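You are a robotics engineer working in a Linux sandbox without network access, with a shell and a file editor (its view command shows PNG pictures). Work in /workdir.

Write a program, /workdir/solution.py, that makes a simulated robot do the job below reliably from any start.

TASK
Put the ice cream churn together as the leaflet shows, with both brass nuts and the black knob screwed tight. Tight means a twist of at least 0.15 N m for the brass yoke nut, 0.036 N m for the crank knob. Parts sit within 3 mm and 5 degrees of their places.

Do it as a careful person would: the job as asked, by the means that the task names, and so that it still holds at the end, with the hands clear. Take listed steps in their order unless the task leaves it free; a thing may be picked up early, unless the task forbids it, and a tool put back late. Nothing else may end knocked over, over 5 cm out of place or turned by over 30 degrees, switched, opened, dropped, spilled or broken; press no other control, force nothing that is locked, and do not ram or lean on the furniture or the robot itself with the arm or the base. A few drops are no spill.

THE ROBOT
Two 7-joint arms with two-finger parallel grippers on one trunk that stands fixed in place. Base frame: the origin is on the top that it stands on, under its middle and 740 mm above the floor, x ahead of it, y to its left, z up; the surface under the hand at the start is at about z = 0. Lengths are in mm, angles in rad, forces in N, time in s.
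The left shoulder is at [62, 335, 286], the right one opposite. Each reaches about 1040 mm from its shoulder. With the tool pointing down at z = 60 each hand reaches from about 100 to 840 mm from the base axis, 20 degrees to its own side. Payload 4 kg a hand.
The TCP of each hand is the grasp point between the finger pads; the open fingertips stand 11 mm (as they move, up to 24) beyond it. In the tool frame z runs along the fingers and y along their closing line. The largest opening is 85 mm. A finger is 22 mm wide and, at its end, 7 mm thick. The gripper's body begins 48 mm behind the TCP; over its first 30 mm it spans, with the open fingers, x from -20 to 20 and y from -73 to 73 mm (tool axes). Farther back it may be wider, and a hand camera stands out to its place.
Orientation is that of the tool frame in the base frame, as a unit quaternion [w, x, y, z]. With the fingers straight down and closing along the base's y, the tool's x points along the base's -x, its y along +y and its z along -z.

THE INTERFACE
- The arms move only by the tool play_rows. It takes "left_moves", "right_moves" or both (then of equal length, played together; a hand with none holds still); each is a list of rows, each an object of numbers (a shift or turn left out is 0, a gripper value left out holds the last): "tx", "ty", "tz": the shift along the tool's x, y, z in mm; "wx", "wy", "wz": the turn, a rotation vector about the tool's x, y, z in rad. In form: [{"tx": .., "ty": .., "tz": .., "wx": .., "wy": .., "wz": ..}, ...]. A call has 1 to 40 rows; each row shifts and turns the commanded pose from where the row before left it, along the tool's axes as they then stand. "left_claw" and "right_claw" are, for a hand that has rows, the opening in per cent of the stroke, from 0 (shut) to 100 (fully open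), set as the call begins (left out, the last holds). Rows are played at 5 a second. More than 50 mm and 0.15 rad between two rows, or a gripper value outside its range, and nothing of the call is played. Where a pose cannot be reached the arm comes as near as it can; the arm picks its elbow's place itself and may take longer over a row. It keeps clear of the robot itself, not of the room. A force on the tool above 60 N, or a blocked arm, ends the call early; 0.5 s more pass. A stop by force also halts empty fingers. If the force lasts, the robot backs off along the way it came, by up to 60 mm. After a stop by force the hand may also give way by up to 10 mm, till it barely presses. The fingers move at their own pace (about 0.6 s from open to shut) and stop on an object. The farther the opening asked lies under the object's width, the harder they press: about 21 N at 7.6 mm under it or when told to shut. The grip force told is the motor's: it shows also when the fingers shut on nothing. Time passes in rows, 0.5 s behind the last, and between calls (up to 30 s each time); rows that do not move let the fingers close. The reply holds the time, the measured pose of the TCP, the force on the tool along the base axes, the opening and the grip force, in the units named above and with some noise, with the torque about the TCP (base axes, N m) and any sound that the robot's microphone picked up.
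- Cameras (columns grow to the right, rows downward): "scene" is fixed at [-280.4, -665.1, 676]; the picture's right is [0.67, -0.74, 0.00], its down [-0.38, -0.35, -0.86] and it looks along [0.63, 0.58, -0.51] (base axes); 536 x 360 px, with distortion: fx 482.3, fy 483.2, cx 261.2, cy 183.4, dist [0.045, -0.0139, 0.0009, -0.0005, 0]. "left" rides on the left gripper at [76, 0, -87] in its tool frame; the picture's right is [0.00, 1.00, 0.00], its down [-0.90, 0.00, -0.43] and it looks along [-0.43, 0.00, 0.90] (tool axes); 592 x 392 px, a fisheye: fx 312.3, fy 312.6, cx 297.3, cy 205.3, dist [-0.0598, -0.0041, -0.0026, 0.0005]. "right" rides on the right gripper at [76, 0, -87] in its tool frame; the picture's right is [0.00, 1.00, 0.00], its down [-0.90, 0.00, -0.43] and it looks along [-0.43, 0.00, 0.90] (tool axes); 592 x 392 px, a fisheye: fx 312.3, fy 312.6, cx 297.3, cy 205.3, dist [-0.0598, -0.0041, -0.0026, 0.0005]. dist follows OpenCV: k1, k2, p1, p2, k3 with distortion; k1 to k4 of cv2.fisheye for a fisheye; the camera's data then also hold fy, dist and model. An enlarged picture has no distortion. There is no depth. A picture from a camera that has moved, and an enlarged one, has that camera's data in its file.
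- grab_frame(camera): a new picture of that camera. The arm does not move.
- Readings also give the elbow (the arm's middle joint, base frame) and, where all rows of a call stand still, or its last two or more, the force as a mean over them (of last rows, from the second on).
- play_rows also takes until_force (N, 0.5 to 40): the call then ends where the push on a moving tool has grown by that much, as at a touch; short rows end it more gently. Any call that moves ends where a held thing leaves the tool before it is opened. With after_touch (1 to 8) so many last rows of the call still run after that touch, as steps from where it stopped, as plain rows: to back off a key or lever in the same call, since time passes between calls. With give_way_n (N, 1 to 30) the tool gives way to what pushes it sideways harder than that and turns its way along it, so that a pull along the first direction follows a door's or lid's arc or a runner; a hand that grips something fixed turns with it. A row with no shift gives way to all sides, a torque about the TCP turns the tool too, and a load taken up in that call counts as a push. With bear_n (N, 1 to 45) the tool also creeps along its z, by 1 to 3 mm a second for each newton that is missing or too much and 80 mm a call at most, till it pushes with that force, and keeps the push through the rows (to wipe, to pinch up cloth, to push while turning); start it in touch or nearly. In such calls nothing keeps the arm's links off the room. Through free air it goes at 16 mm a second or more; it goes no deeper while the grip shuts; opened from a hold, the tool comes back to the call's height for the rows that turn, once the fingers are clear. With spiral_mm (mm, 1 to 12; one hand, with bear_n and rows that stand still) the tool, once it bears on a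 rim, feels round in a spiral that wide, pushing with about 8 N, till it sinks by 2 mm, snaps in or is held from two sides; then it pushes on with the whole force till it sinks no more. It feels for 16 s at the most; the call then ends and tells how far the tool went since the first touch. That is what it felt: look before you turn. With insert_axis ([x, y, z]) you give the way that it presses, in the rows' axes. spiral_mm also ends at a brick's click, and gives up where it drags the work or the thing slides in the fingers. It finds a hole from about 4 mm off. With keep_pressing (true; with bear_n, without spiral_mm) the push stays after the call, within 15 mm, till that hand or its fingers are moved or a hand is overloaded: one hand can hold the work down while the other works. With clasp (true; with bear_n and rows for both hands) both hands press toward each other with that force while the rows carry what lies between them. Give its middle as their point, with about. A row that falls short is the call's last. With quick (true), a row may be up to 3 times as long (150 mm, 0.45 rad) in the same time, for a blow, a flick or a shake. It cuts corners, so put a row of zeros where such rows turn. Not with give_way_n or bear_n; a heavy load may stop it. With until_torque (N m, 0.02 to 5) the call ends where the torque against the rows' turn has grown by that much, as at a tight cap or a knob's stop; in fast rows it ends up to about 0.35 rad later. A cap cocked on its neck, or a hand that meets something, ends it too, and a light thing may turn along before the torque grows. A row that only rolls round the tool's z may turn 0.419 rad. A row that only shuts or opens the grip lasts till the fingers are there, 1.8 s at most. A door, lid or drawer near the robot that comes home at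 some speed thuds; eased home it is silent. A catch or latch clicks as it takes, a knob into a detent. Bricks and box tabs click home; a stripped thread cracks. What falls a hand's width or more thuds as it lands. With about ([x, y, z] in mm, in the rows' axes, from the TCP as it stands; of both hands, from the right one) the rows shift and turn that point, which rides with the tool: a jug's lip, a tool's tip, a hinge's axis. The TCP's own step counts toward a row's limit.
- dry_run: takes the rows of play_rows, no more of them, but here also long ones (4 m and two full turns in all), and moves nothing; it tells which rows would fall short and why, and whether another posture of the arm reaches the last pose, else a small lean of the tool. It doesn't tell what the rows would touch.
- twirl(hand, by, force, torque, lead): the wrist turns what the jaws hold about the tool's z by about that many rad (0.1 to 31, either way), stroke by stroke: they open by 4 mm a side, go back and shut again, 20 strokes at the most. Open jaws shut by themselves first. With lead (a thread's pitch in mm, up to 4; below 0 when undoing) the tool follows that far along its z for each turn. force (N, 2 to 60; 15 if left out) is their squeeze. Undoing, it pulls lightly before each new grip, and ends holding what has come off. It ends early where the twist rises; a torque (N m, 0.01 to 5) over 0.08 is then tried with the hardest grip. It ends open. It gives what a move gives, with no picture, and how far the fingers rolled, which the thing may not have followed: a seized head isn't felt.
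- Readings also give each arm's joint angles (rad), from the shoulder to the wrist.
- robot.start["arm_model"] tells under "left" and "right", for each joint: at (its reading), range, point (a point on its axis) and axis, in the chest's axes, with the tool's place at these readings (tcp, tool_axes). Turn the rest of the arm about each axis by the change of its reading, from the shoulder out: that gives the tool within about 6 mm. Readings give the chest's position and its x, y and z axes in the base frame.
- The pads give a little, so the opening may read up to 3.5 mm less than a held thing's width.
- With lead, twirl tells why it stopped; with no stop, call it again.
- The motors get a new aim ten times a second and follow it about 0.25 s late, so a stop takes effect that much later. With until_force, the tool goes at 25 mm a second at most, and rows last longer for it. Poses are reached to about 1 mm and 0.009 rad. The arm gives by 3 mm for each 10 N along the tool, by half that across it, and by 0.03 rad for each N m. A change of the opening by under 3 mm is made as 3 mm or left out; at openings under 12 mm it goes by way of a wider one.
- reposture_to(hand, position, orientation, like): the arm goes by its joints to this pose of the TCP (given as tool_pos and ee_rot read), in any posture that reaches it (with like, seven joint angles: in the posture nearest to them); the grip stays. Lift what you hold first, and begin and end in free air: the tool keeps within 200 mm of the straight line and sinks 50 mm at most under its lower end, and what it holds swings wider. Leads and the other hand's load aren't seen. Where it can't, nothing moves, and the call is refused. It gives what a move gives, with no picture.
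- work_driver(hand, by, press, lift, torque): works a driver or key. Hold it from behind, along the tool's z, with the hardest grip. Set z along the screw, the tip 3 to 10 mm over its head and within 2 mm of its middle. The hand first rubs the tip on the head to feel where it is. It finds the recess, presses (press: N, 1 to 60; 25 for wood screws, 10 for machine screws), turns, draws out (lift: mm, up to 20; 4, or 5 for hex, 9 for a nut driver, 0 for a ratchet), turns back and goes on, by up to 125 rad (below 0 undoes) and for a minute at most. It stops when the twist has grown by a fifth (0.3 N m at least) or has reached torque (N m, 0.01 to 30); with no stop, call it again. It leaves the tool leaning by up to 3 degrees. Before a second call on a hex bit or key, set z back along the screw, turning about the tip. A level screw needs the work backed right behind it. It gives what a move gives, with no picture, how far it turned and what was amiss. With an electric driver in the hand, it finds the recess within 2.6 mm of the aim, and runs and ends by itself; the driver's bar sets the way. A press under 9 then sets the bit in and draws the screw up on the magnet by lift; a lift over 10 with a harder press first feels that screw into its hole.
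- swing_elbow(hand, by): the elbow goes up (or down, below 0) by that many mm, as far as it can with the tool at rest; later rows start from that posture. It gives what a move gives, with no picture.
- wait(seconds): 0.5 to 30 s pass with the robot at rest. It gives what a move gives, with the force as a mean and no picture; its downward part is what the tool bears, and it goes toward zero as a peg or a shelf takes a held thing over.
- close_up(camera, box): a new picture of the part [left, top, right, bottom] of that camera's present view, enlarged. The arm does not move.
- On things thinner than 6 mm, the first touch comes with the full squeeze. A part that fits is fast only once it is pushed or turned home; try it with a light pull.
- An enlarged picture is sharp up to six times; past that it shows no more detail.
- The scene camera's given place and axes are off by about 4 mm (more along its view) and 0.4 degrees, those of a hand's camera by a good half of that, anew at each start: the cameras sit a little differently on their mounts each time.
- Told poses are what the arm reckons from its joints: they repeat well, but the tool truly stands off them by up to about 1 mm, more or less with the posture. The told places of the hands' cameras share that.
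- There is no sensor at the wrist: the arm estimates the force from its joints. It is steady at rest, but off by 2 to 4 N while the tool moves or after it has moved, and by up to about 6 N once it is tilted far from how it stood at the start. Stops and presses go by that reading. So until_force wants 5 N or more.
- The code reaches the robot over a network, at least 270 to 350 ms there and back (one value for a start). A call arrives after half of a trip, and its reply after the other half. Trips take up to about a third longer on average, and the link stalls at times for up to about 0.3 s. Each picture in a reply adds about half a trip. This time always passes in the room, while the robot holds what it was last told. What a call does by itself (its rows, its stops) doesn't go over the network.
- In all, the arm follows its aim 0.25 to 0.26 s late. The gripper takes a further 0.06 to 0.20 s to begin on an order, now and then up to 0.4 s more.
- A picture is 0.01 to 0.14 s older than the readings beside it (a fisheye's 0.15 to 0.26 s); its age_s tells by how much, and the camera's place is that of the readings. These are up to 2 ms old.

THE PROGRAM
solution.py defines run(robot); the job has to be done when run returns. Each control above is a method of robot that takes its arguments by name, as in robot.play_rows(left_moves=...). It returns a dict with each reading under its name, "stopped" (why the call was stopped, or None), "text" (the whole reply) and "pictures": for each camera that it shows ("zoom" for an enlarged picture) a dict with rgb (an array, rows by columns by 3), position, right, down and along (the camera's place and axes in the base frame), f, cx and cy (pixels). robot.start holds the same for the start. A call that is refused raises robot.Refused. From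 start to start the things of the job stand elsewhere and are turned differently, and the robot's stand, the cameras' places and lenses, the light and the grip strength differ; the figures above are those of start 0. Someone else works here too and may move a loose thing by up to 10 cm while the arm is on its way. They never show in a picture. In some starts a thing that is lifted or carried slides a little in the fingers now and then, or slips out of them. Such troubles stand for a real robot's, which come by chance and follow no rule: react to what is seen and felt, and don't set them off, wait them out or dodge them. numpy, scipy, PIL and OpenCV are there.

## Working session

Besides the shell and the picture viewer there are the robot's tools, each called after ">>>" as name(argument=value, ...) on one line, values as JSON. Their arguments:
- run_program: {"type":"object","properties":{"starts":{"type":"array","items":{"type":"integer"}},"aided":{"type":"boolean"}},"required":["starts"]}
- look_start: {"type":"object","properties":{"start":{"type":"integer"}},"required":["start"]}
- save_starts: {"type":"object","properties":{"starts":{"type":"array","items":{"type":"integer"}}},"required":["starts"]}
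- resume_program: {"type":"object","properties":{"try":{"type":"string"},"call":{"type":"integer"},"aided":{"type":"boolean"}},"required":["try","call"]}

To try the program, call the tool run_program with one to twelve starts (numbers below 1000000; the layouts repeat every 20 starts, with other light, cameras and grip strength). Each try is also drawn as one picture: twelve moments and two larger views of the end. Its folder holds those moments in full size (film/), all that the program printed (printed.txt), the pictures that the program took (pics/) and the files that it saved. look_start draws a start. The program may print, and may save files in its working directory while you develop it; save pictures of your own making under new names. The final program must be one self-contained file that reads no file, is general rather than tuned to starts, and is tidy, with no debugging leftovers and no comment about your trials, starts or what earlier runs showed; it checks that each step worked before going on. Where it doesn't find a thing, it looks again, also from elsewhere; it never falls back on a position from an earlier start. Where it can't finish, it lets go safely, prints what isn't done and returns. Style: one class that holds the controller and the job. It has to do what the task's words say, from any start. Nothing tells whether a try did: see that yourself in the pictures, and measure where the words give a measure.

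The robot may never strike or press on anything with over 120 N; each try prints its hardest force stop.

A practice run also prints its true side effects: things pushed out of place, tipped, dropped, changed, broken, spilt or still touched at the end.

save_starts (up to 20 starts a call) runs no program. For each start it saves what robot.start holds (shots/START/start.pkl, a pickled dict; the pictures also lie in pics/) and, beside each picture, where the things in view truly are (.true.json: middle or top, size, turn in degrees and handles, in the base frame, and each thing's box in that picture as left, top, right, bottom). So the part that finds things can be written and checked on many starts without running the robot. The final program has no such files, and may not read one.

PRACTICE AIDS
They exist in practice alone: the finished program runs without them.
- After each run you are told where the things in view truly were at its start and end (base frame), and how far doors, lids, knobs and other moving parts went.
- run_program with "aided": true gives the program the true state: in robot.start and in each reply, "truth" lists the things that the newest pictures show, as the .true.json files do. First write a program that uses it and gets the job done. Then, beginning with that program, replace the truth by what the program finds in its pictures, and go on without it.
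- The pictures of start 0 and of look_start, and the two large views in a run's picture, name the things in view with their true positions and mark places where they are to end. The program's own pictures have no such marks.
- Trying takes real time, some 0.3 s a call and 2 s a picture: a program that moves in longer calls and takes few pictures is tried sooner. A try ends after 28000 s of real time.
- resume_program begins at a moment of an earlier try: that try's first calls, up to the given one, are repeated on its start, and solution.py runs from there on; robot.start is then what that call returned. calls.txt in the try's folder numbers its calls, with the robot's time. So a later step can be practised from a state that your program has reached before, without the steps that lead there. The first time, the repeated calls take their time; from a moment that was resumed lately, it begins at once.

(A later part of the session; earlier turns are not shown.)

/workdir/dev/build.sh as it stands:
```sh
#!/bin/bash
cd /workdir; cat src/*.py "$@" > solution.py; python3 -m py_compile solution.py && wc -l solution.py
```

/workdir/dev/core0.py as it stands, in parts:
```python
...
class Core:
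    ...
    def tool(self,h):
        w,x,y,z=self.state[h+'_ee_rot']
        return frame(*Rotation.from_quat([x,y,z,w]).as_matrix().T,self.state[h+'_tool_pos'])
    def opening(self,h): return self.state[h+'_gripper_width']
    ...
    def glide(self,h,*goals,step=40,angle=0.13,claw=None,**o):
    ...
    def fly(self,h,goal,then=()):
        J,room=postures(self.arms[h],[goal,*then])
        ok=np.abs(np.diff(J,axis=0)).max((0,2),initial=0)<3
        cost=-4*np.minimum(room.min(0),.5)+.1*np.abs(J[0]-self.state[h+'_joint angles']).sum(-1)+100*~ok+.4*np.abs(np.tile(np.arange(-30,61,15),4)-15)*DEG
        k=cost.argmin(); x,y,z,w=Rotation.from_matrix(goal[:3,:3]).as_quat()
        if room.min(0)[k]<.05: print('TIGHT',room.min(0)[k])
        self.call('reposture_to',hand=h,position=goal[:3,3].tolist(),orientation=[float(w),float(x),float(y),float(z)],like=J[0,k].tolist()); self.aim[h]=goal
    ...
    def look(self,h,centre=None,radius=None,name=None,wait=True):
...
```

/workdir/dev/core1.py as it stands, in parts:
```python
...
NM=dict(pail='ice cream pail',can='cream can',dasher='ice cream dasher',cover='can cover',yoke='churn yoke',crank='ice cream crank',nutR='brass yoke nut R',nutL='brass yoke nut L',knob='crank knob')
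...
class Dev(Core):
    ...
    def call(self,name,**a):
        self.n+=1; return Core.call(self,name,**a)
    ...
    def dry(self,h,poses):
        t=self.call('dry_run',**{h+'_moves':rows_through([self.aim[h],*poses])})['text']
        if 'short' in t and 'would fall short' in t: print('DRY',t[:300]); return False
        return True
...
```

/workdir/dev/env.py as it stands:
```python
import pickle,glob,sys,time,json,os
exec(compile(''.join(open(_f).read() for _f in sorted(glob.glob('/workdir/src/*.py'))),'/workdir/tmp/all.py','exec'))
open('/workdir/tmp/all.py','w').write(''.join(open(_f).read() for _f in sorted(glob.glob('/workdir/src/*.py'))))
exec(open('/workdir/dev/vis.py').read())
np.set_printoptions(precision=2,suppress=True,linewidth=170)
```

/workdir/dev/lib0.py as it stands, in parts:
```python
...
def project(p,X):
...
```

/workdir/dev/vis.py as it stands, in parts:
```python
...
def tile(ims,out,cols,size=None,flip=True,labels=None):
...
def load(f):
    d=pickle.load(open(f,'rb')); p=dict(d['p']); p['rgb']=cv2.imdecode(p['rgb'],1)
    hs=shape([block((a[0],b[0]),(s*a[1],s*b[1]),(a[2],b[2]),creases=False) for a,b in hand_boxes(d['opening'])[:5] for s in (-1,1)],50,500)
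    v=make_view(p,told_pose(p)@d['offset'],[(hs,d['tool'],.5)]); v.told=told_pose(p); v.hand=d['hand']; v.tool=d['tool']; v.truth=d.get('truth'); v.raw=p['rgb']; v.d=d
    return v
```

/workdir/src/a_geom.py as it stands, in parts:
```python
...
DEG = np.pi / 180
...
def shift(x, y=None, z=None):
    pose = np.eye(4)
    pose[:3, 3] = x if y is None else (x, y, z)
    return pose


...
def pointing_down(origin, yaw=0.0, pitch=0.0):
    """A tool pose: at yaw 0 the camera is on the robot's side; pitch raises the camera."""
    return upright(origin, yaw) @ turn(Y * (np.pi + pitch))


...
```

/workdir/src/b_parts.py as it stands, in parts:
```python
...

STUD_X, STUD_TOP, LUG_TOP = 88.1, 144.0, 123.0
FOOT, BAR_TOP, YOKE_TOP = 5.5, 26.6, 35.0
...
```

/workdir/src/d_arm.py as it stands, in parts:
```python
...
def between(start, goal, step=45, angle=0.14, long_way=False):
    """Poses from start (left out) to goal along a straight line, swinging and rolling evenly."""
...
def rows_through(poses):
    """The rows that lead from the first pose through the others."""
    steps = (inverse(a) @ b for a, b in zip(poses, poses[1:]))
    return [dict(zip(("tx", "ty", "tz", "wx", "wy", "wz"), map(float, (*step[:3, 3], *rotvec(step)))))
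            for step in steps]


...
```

```bash
cd /workdir && cat dev/core0.py dev/core1.py dev/e14.py; cat shots/1/pics/000_scene.true.json | head -c 3500; ls runs/023_start0
```

```text
np.set_printoptions(precision=2,suppress=True,linewidth=170)
import time,pickle
class Core:
    def __init__(self, robot):
        self.robot=robot; self.state=dict(robot.start)
        self.arms={h:arm_layout(robot.start['arm_model'][h],robot.start['chest position']) for h in HANDS}
        self.aim={h:self.tool(h) for h in HANDS}
        self.lens={h:make_view(robot.start['pictures'][h],np.eye(4)) for h in HANDS}
        self.mount={h:inverse(self.tool(h))@told_pose(robot.start['pictures'][h]) for h in HANDS}
        self.offset={h:np.eye(4) for h in HANDS}
        self.truth={}; self.note(robot.start); self.k=0
    def note(self,r):
        for t in r.get('truth') or []:
            n=t['name']
            if n=='brass yoke nut': n+=' L' if t['centre'][1]>self.truth['ice cream pail']['centre'][1] else ' R'
            self.truth[n]=t
    def call(self,name,**a):
        r=getattr(self.robot,name)(**a); self.note(r)
        if 'clock' in r: self.state=r
        return r
    def tool(self,h):
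        w,x,y,z=self.state[h+'_ee_rot']
        return frame(*Rotation.from_quat([x,y,z,w]).as_matrix().T,self.state[h+'_tool_pos'])
    def opening(self,h): return self.state[h+'_gripper_width']
    def rep(self,h,tag=''):
        l=self.state
        print(tag,h,'t',l['clock'],'p',l[h+'_tool_pos'],'yaw %.0f'%(wrap(heading(self.tool(h))-np.pi)/DEG),'F',l[h+'_wrist_force'],'T',l[h+'_wrist_torque'],'w',l[h+'_gripper_width'],'g',l[h+'_grasp_force'],'J7',l[h+'_joint angles'][6],[x for x in l['text'].split('\n') if not x.startswith(('left_','right_','chest','clock','left joints','right joints'))])
    def glide(self,h,*goals,step=40,angle=0.13,claw=None,**o):
        poses=[self.aim[h]]
        for g in goals: poses+=between(poses[-1],g,step,angle)
        rows=rows_through(poses)
        if claw is not None: o[h+'_claw']=float(np.clip(claw/0.85,0,100))
        for k in range(0,len(rows),40):
            r=self.call('play_rows',**{h+'_moves':rows[k:k+40]},**o)
            if r['stopped'] or 'out of reach' in r['text']:
                self.aim[h]=self.tool(h); return r
        self.aim[h]=self.tool(h) if 'bear_n' in o else goals[-1]
        return r
    def grip(self,h,w): return self.glide(h,self.aim[h],claw=w)
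    def fly(self,h,goal,then=()):
        J,room=postures(self.arms[h],[goal,*then])
        ok=np.abs(np.diff(J,axis=0)).max((0,2),initial=0)<3
        cost=-4*np.minimum(room.min(0),.5)+.1*np.abs(J[0]-self.state[h+'_joint angles']).sum(-1)+100*~ok+.4*np.abs(np.tile(np.arange(-30,61,15),4)-15)*DEG
        k=cost.argmin(); x,y,z,w=Rotation.from_matrix(goal[:3,:3]).as_quat()
        if room.min(0)[k]<.05: print('TIGHT',room.min(0)[k])
        self.call('reposture_to',hand=h,position=goal[:3,3].tolist(),orientation=[float(w),float(x),float(y),float(z)],like=J[0,k].tolist()); self.aim[h]=goal
    def hand_shape(self,h):
        return shape([block((a[0],b[0]),(s*a[1],s*b[1]),(a[2],b[2]),creases=False) for a,b in hand_boxes(self.opening(h))[:5] for s in (-1,1)],50,500)
    def look(self,h,centre=None,radius=None,name=None,wait=True):
        if wait: self.call('wait',seconds=.5)
        lens=self.lens[h]; lens.pose=self.tool(h)@self.mount[h]@self.offset[h]
        if centre is None: uv,half=np.array([296.,196]),196
        else:
            uv=project(lens,np.array([centre],float))[0]; half=np.clip(lens.focal[0]*np.arcsin(min(1,radius/norm(centre-lens.pose[:3,3]))),50,196)
        uv=np.clip(uv,half,np.array([592,392])-half)
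        p=self.call('close_up',camera=h,box=[int(v) for v in (*(uv-half),*(uv+half))])['pictures']['zoom']
        v=make_view(p,told_pose(p)@self.offset[h],[(self.hand_shape(h),self.tool(h),.5)]); v.told=told_pose(p); v.hand=h; v.tool=self.tool(h)
        if name: pickle.dump(dict(p={k:(a if k!='rgb' else cv2.imencode('.png',a)[1]) for k,a in p.items()},hand=h,tool=self.tool(h),opening=self.opening(h),offset=self.offset[h],truth=dict(self.truth)),open(name+'.pkl','wb'))
        return v
SH=dict(pail=pail_shape(),can=can_shape(),dasher=dasher_shape(),cover=cover_shape(),yoke=yoke_shape(),nutL=nut_shape(),nutR=nut_shape(),crank=crank_shape(),knob=knob_shape())
NM=dict(pail='ice cream pail',can='cream can',dasher='ice cream dasher',cover='can cover',yoke='churn yoke',crank='ice cream crank',nutR='brass yoke nut R',nutL='brass yoke nut L',knob='crank knob')
FLAT=[.003,.003,.1,3,3,.3]
def show(T): return f"{T[:3,3]} yaw {heading(T)/DEG:.1f} lean {lean(T)/DEG:.1f}"
class Dev(Core):
    def __init__(self,robot,ck=None):
        self.n=0; self.pose={}; self.held={}; self.pics=0
        if ck is None: Core.__init__(self,robot)
        else:
            self.__dict__.update(pickle.load(open(ck,'rb'))); self.robot=robot
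            if 'clock' in robot.start and abs(robot.start['clock']-self.state['clock'])>2: self.state=robot.start; self.aim={h:self.tool(h) for h in HANDS}
    def call(self,name,**a):
        self.n+=1; return Core.call(self,name,**a)
    def save(self,tag):
        pickle.dump({k:v for k,v in self.__dict__.items() if k!='robot'},open(f'ck_{tag}.pkl','wb')); print('CK',tag,self.n,self.state['clock'])
    def true(self,n):
        t=self.truth[NM[n]]; T=upright(t['centre'],t['yaw']*DEG)@shift(-SH[n].centre); T[2,3]=t['foot_top_z'][0]; return T
    def tr(self,*ns):
        for n in ns: t=self.truth[NM[n]]; print('  true',n,{k:v for k,v in t.items() if k not in('name','box','size')})
    def shot(self,v,items,name):
        im=np.clip(v.image[:,:,::-1],0,255).astype(np.uint8).copy()
        for body,pose,bl in items:
            idx=visible_edges(body,pose,v,bl)
            if not len(idx): continue
            f=match_edges(body,pose,v,idx,0.3); ok=f.clear*np.exp(-.5*(f.gap/np.maximum(.3,f.pixel))**2)
            for (u,w),o in zip(project(v,f.points),ok): cv2.circle(im,(int(u*8),int(w*8)),9,(0,255,0) if o>.4 else (255,0,255),-1,cv2.LINE_AA,3)
        self.pics+=1; cv2.imwrite(f'o{self.pics:03d}_{name}.png',im[::-1,::-1])
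    def dry(self,h,poses):
        t=self.call('dry_run',**{h+'_moves':rows_through([self.aim[h],*poses])})['text']
        if 'short' in t and 'would fall short' in t: print('DRY',t[:300]); return False
        return True
    def go(self,h,T,then=(),up=330):
        A=self.aim[h].copy()
        if A[2,3]<up-5: A[2,3]=up; self.glide(h,A)
        B=T.copy(); B[2,3]=max(up,T[2,3])
        for lw in (False,True):
            ps=between(A,B,200,1.,lw)
            if self.dry(h,[*ps,T,*then]): self.glide(h,*ps,T,step=45,angle=.14); return
        self.fly(h,B,[T,*then])
        if B[2,3]!=T[2,3]: self.glide(h,T)
    def calib(self,h):
        P=self.pose.get('pail',self.true('pail')); vs=[]
        for k,y in enumerate((0,90,180,270)):
            T=pointing_down((*P[:2,3],270),y*DEG)
            self.go(h,T,up=340 if k==0 else 270); vs.append(self.look(h,P[:3,3]+[0,0,100],115,name=f'c_{h}{k}'))
        P,self.offset[h]=calibrate(SH['pail'],P,vs); self.pose['pail']=P
        print('calib',h,show(P),rotvec(self.offset[h])*1000,self.offset[h][:3,3],agreement(SH['pail'],P,vs))
    def two(self,h,T,centre,radius,name):
        vs=[]
        for k,s in enumerate((-45,45)):
            self.glide(h,T@shift(0,s,0)); vs.append(self.look(h,centre,radius,name=f'{name}{k}'))
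        self.glide(h,T); return vs
    def pick(self,h,n,site,width,yaw,above,wide=24,pitch=0,local=True):
        P=self.true(n); G=lambda P:pointing_down(apply(P,site),yaw+(heading(P) if local else 0),pitch)
        T=G(P)@shift(0,0,-above); self.go(h,T,[G(P)]); self.grip(h,85)
        vs=self.two(h,T,apply(P,SH[n].centre),SH[n].radius+12,'p_'+n)
        P=fit(SH[n],P,vs,FLAT); print('found',n,show(P),agreement(SH[n],P,vs)); self.shot(vs[0],[(SH[n],P,())],n)
        self.glide(h,G(P)@shift(0,0,-30),claw=min(85,width+wide)); self.glide(h,G(P),until_force=10); self.grip(h,0); self.rep(h,'gripped')
        self.held[n]=inverse(self.tool(h))@P
        self.glide(h,shift(0,0,60)@G(P))
    def inhand(self,h,n,bl=()):
        T=self.tool(h); P=T@self.held[n]; v=self.look(h,apply(P,SH[n].centre),SH[n].radius+5,name='h_'+n); T=self.tool(h)
        P=fit(SH[n],T@self.held[n],[v],[.02,.02,.05,1,1,.7],bl,reaches=(2,1.2,.7,.4,.25,.25)); H=inverse(T)@P
        print('inhand',n,H[:3,3],'was',self.held[n][:3,3],'rot',rotvec(H@inverse(self.held[n]))/DEG,agreement(SH[n],P,[v],bl)); self.held[n]=H; self.shot(v,[(SH[n],P,bl)],'h_'+n)
    def stack(self,*ns): return [(SH[n],self.pose[n],.5) for n in ns]
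    def refit(self,vs,n,doubt,others,extra=()):
        bl=self.stack(*others)+list(extra); P=self.pose[n]=fit(SH[n],self.pose[n],vs,doubt,bl); print('refit',n,show(P),agreement(SH[n],P,vs,bl)); self.shot(vs[-1],[(SH[n],P,bl)],'r_'+n); return P
    def put(self,n,goal,yaw=None):
        T=goal@inverse(self.held[n])
        return T if yaw is None else turn(Z*wrap(yaw-wrap(heading(T)-np.pi)),goal[:3,3])@T
PARK={'left':pointing_down((330,560,380)),'right':pointing_down((330,-520,380))}
def run(robot):
    b=Dev(robot); t0=time.time()
    def box(h,bx,name):
        p=b.call('close_up',camera=h,box=bx)['pictures']['zoom']
        pickle.dump(dict(p={k:(a if k!='rgb' else cv2.imencode('.png',a)[1]) for k,a in p.items()},hand=h,tool=b.tool(h),opening=b.opening(h),offset=np.eye(4),truth=dict(b.truth)),open(name+'.pkl','wb'))
    def way(h,T):
        for lw in sorted((False,True),key=lambda lw:abs(b.state[h+'_joint angles'][6]+b.arms[h].senses[6]*sum(r['wz'] for r in rows_through([b.aim[h],*between(b.aim[h],T,200,.5,lw)])))):
            ps=between(b.aim[h],T,200,1.,lw)
            if b.dry(h,ps): b.glide(h,*ps,step=45,angle=.14); return
        print('FLY'); b.fly(h,T)
    def rep(h):
        J,room=postures(b.arms[h],[b.tool(h)]); j=np.array(b.state[h+'_joint angles']); k=np.abs(J[0]-j).max(1).argmin()
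        print(h,b.state['clock'],b.tool(h)[:3,3].round(),j.round(1),'branch',k//7,'swivel',k%7*15-30,'err %.2f'%np.abs(J[0,k]-j).max())
    PK={'left':pointing_down((300,560,380),-150*DEG),'right':pointing_down((300,-540,380),150*DEG)}
    way('left',PK['left']); rep('left')
    for h,sts in (('right',[(440,-280),(240,-200),(260,0),(440,-60)]),('left',[(440,400),(260,480),(260,200),(440,160)])):
        for k,(x,y) in enumerate(sts):
            way(h,pointing_down((x,y,345),np.pi,14*DEG)); b.call('wait',seconds=.5); rep(h)
            box(h,[36,0,326,290],f's_{h}{k}a'); box(h,[266,0,556,290],f's_{h}{k}b')
        P=np.array(b.truth['ice cream pail']['centre'])
        way(h,pointing_down((P[0],P[1],345),np.pi)); b.glide(h,pointing_down((P[0],P[1],270),np.pi))
        s=b.arms[h].senses[6]
        for k,j in enumerate((-2.35,-.8,.8,2.35)):
            a=(j-b.state[h+'_joint angles'][6])*s; n=int(np.ceil(abs(a)/.41)); b.call('play_rows',**{h+'_moves':[dict(wz=float(a/n))]*n}); b.aim[h]=b.aim[h]@turn(Z*a)
            b.look(h,P+[0,0,30],115,name=f'c_{h}{k}'); rep(h)
        b.glide(h,shift(0,0,80)@b.aim[h]); way(h,PK[h]); rep(h)
    print(time.time()-t0)
{"time_s": 0.0, "things": [{"name": "ice cream pail", "centre": [212.0, 7.0, 72.0], "size": [202.0, 144.0, 144.0], "yaw": -161.0, "tilt": 0, "foot_top_z": [0.0, 144.0], "box": [240, 176, 301, 243]}, {"name": "cream can", "centre": [310.0, 269.0, 63.0], "size": [58.0, 58.0, 108.0], "yaw": 20.0, "tilt": 0, "foot_top_z": [9.0, 117.0], "box": [146, 201, 179, 234]}, {"name": "ice cream dasher", "centre": [432.0, 188.0, 77.0], "size": [50.0, 50.0, 165.0], "yaw": -84.0, "tilt": 39, "foot_top_z": [-4.0, 158.0], "box": [165, 138, 195, 192]}, {"name": "can cover", "centre": [169.0, 299.0, 21.0], "size": [59.0, 59.0, 24.0], "yaw": -108.0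, "tilt": 0, "foot_top_z": [9.0, 33.0], "box": [161, 264, 184, 287]}, {"name": "churn yoke", "centre": [306.0, -290.0, 23.0], "size": [202.0, 49.0, 35.0], "yaw": -178.0, "tilt": 3, "foot_top_z": [0.0, 46.0], "box": [329, 124, 372, 184]}, {"name": "ice cream crank", "centre": [382.0, -194.0, 21.0], "size": [78.0, 24.0, 42.0], "yaw": 88.0, "tilt": 0, "foot_top_z": [0.0, 42.0], "box": [296, 137, 322, 150]}, {"name": "brass yoke nut", "centre": [242.0, 162.0, 18.0], "size": [27.0, 27.0, 17.0], "yaw": 6.0, "tilt": 0, "foot_top_z": [9.0, 26.0], "box": [207, 224, 218, 235]}, {"name": "brass yoke nut", "centre": [184.0, -134.0, 18.0], "size": [27.0, 27.0, 17.0], "yaw": -19.0, "tilt": 0, "foot_top_z": [9.0, 26.0], "box": [315, 203, 325, 214]}, {"name": "crank knob", "centre": [222.0, -224.0, 24.0], "size": [26.0, 26.0, 29.0], "yaw": 79.0, "tilt": 0, "foot_top_z": [9.0, 38.0], "box": [339, 179, 349, 189]}, {"name": "churn leaflet", "centre": [516.0, 10.0, 133.0], "size": [420.0, 193.0, 265.0], "yaw": -90.0, "tilt": 0, "foot_top_z": [0.0, 265.0], "box": [128, 33, 305, 183]}, {"name": "right churn board", "centre": [254.0, -222.0, 5.0], "size": [200.0, 220.0, 9.0], "yaw": -91.0, "tilt": 0, "foot_top_z": [0.0, 9.0], "box": [290, 134, 385, 224]}, {"name": "left churn board", "centre": [255.0, 245.0, 5.0], "size": [200.0, 220.0, 9.0], "yaw": -90.0, "tilt": 0, "foot_top_z": [0.0, 9.0], "box": [135, 190, 231, 292]}]}c_left0.pkl
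c_left1.pkl
c_left2.pkl
c_left3.pkl
c_right0.pkl
c_right1.pkl
c_right2.pkl
c_right3.pkl
calls.txt
film
film.png
pics
printed.txt
s_left0a.pkl
s_left0b.pkl
s_left1a.pkl
s_left1b.pkl
s_left2a.pkl
s_left2b.pkl
s_left3a.pkl
s_left3b.pkl
s_right0a.pkl
s_right0b.pkl
s_right1a.pkl
s_right1b.pkl
s_right2a.pkl
s_right2b.pkl
s_right3a.pkl
s_right3b.pkl
solution.py
```

```bash
cd /workdir && python3 - <<'E'
exec(open('dev/env.py').read())
fs=sorted(glob.glob('runs/023_start1/s_*.pkl'))
tile([load(f).raw[:,:,::-1].copy() for f in fs],'tmp/a.png',4,400,flip=False,labels=[f.split('/')[-1][:-4] for f in fs])
E
```

```text
(no output)
```

View /workdir/tmp/a.png

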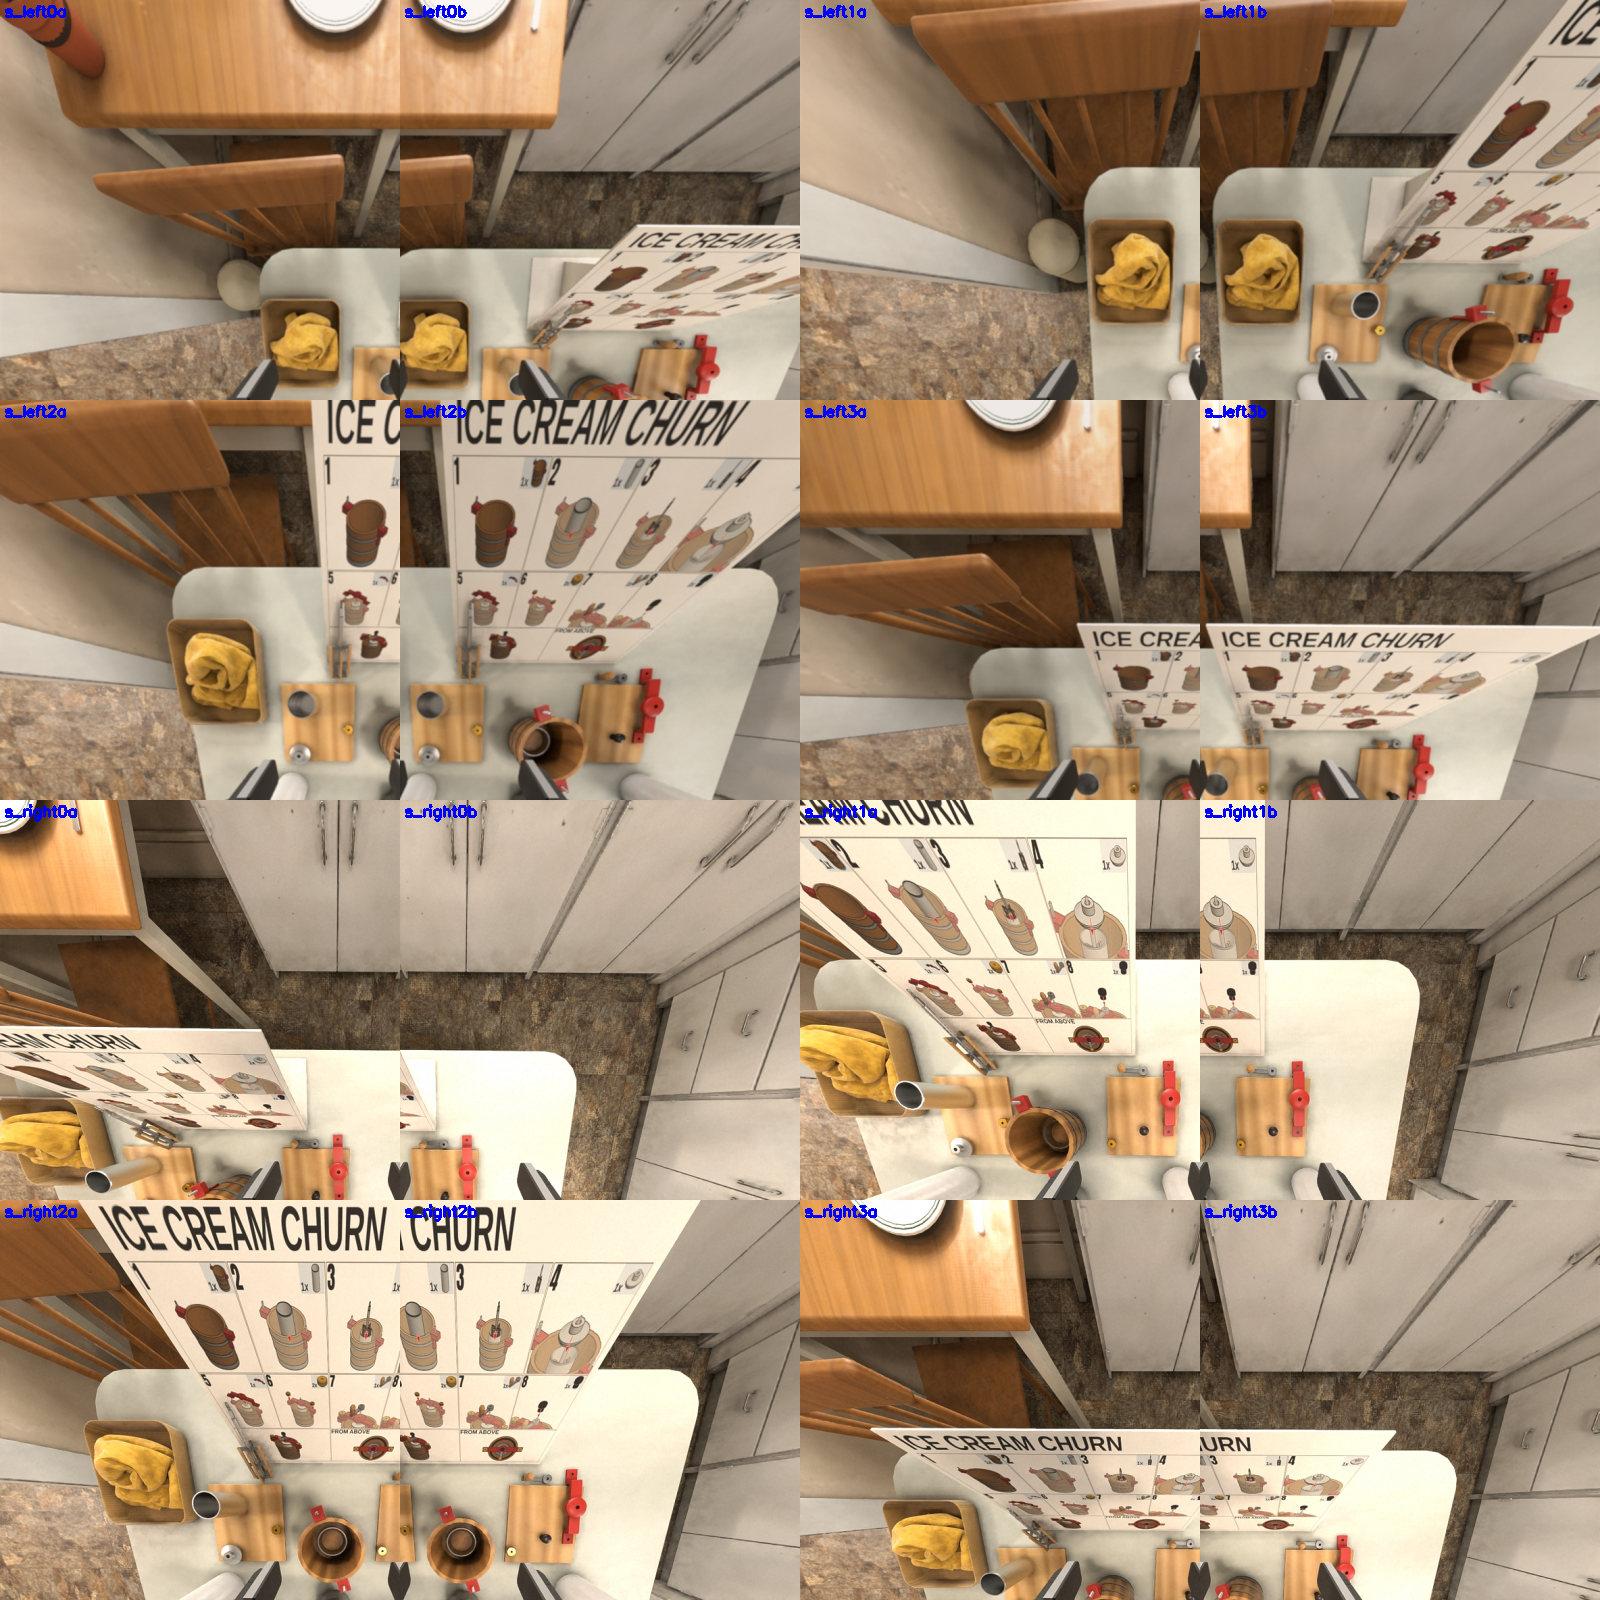

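```bash
cd /workdir && python3 - <<'E'
exec(open('dev/env.py').read())
for n in ('s_right2a','s_right2b','c_right0'):
    v=load(f'runs/023_start1/{n}.pkl'); print(v.focal,v.middle,v.image.shape,'\n',v.pose,'\n',v.tool)
    print(project(v,np.array([[212,7,122.],[212,7,0],[184,-134,18],[420,10,0]])))
E
cat runs/023_start1/calls.txt | head -20
```

```text
[231.3 231.3] [495.8 495.8] (592, 592, 3) 
 [[ -0.    -0.98  -0.2  311.4 ]
 [ -1.     0.     0.    -0.9 ]
 [ -0.     0.2   -0.98 447.8 ]
 [  0.     0.     0.     1.  ]] 
 [[  0.97  -0.     0.24 259.5 ]
 [ -0.    -1.    -0.    -0.9 ]
 [  0.24  -0.    -0.97 344.7 ]
 [  0.     0.     0.     1.  ]]
[[490.85 518.14]
 [492.2  500.09]
 [565.21 516.04]
 [489.77 387.54]]
[231.7 231.7] [ 94.8 496.8] (592, 592, 3) 
 [[ -0.    -0.98  -0.2  311.4 ]
 [ -1.     0.     0.    -0.9 ]
 [ -0.     0.2   -0.98 447.8 ]
 [  0.     0.     0.     1.  ]] 
 [[  0.97  -0.     0.24 259.5 ]
 [ -0.    -1.    -0.    -0.9 ]
 [  0.24  -0.    -0.97 344.7 ]
 [  0.     0.     0.     1.  ]]
[[ 89.82 519.2 ]
 [ 91.17 501.12]
 [164.31 517.1 ]
 [ 88.73 388.38]]
[505.9 505.9] [293.9 411.2] (592, 592, 3) 
 [[ -0.94   0.31   0.15 184.7 ]
 [  0.35   0.85   0.4  -63.9 ]
 [ -0.     0.43  -0.9  357.5 ]
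 [  0.     0.     0.     1.  ]] 
 [[ -0.35  -0.94   0.   211.6 ]
 [ -0.94   0.35  -0.     6.6 ]
 [  0.    -0.    -1.   269.9 ]
 [  0.     0.     0.     1.  ]]
[[294.04 344.97]
 [294.73 291.24]
 [253.39  39.19]
 [ 42.12 389.45]]
1 0.2 s dry_run
2 6.6 s play_rows
3 6.9 s dry_run
4 12.5 s play_rows
5 13.8 s wait
6 14.2 s close_up
7 14.7 s close_up
8 15.2 s dry_run
9 17.2 s play_rows
10 18.5 s wait
11 18.8 s close_up
12 19.3 s close_up
13 19.8 s dry_run
14 21.9 s play_rows
15 23.2 s wait
16 23.5 s close_up
17 24.0 s close_up
18 24.5 s dry_run
19 26.3 s play_rows
20 27.7 s wait
```

```bash
cd /workdir && sed -i 's/STUD_X, STUD_TOP, LUG_TOP = 88.1, 144.0, 123.0/STUD_X, STUD_TOP, LUG_TOP = 88.1, 144.0, 124.0/' src/b_parts.py
cat > dev/e15.py <<'E'
def run(robot):
    b=Dev(robot); t0=time.time()
    def keep(h,p,name):
        pickle.dump(dict(p={k:(a if k!='rgb' else cv2.imencode('.png',a)[1]) for k,a in p.items()},hand=h,tool=b.tool(h),opening=b.opening(h),offset=np.eye(4),truth=dict(b.truth)),open(name+'.pkl','wb'))
    def way(h,T):
        for lw in sorted((False,True),key=lambda lw:abs(b.state[h+'_joint angles'][6]+b.arms[h].senses[6]*sum(r['wz'] for r in rows_through([b.aim[h],*between(b.aim[h],T,200,.5,lw)])))):
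            ps=between(b.aim[h],T,200,1.,lw)
            if b.dry(h,ps): b.glide(h,*ps,step=45,angle=.14); return
        print('FLY'); b.fly(h,T)
    PK={'left':pointing_down((300,560,380),-150*DEG),'right':pointing_down((300,-540,380),150*DEG)}
    way('left',PK['left'])
    for h,sts in (('right',[(370,-340),(250,-260),(370,-180),(250,-100),(370,-20),(250,60)]),('left',[(370,540),(250,460),(370,380),(250,300),(370,220),(250,140)])):
        for k,(x,y) in enumerate(sts):
            way(h,pointing_down((x,y,345),np.pi,14*DEG)); b.call('wait',seconds=.5)
            keep(h,b.call('close_up',camera=h,box=[162,35,432,305])['pictures']['zoom'],f's_{h}{k}')
            if k%2: keep(h,b.call('grab_frame',camera=h)['pictures'][h],f'w_{h}{k}')
        P=np.array(b.truth['ice cream pail']['centre'])
        for k,y in enumerate((-135,-45,45,135)):
            way(h,pointing_down((P[0],P[1],290),np.pi+y*DEG*(1 if h=='left' else -1))); b.look(h,P+[0,0,30],115,name=f'c_{h}{k}')
        b.glide(h,shift(0,0,60)@b.aim[h])
        for n,t in list(b.truth.items()):
            if n in NM.values() and t['tilt']>5 and (t['centre'][1]>P[1])==(h=='left'):
                c=np.array(t['centre'])
                for k,(dx,dy) in enumerate(((0,-70),(0,70),(-70,0))):
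                    way(h,pointing_down((c[0]+dx-20,c[1]+dy,290 if c[0]>400 else 230),np.pi)); b.look(h,c,max(t['size'])/2+20,name=f'o_{n.split()[-1]}{k}')
                b.glide(h,shift(0,0,100)@b.aim[h])
        way(h,PK[h])
E
dev/build.sh dev/core0.py dev/core1.py dev/e15.py
```

```text
668 solution.py
```

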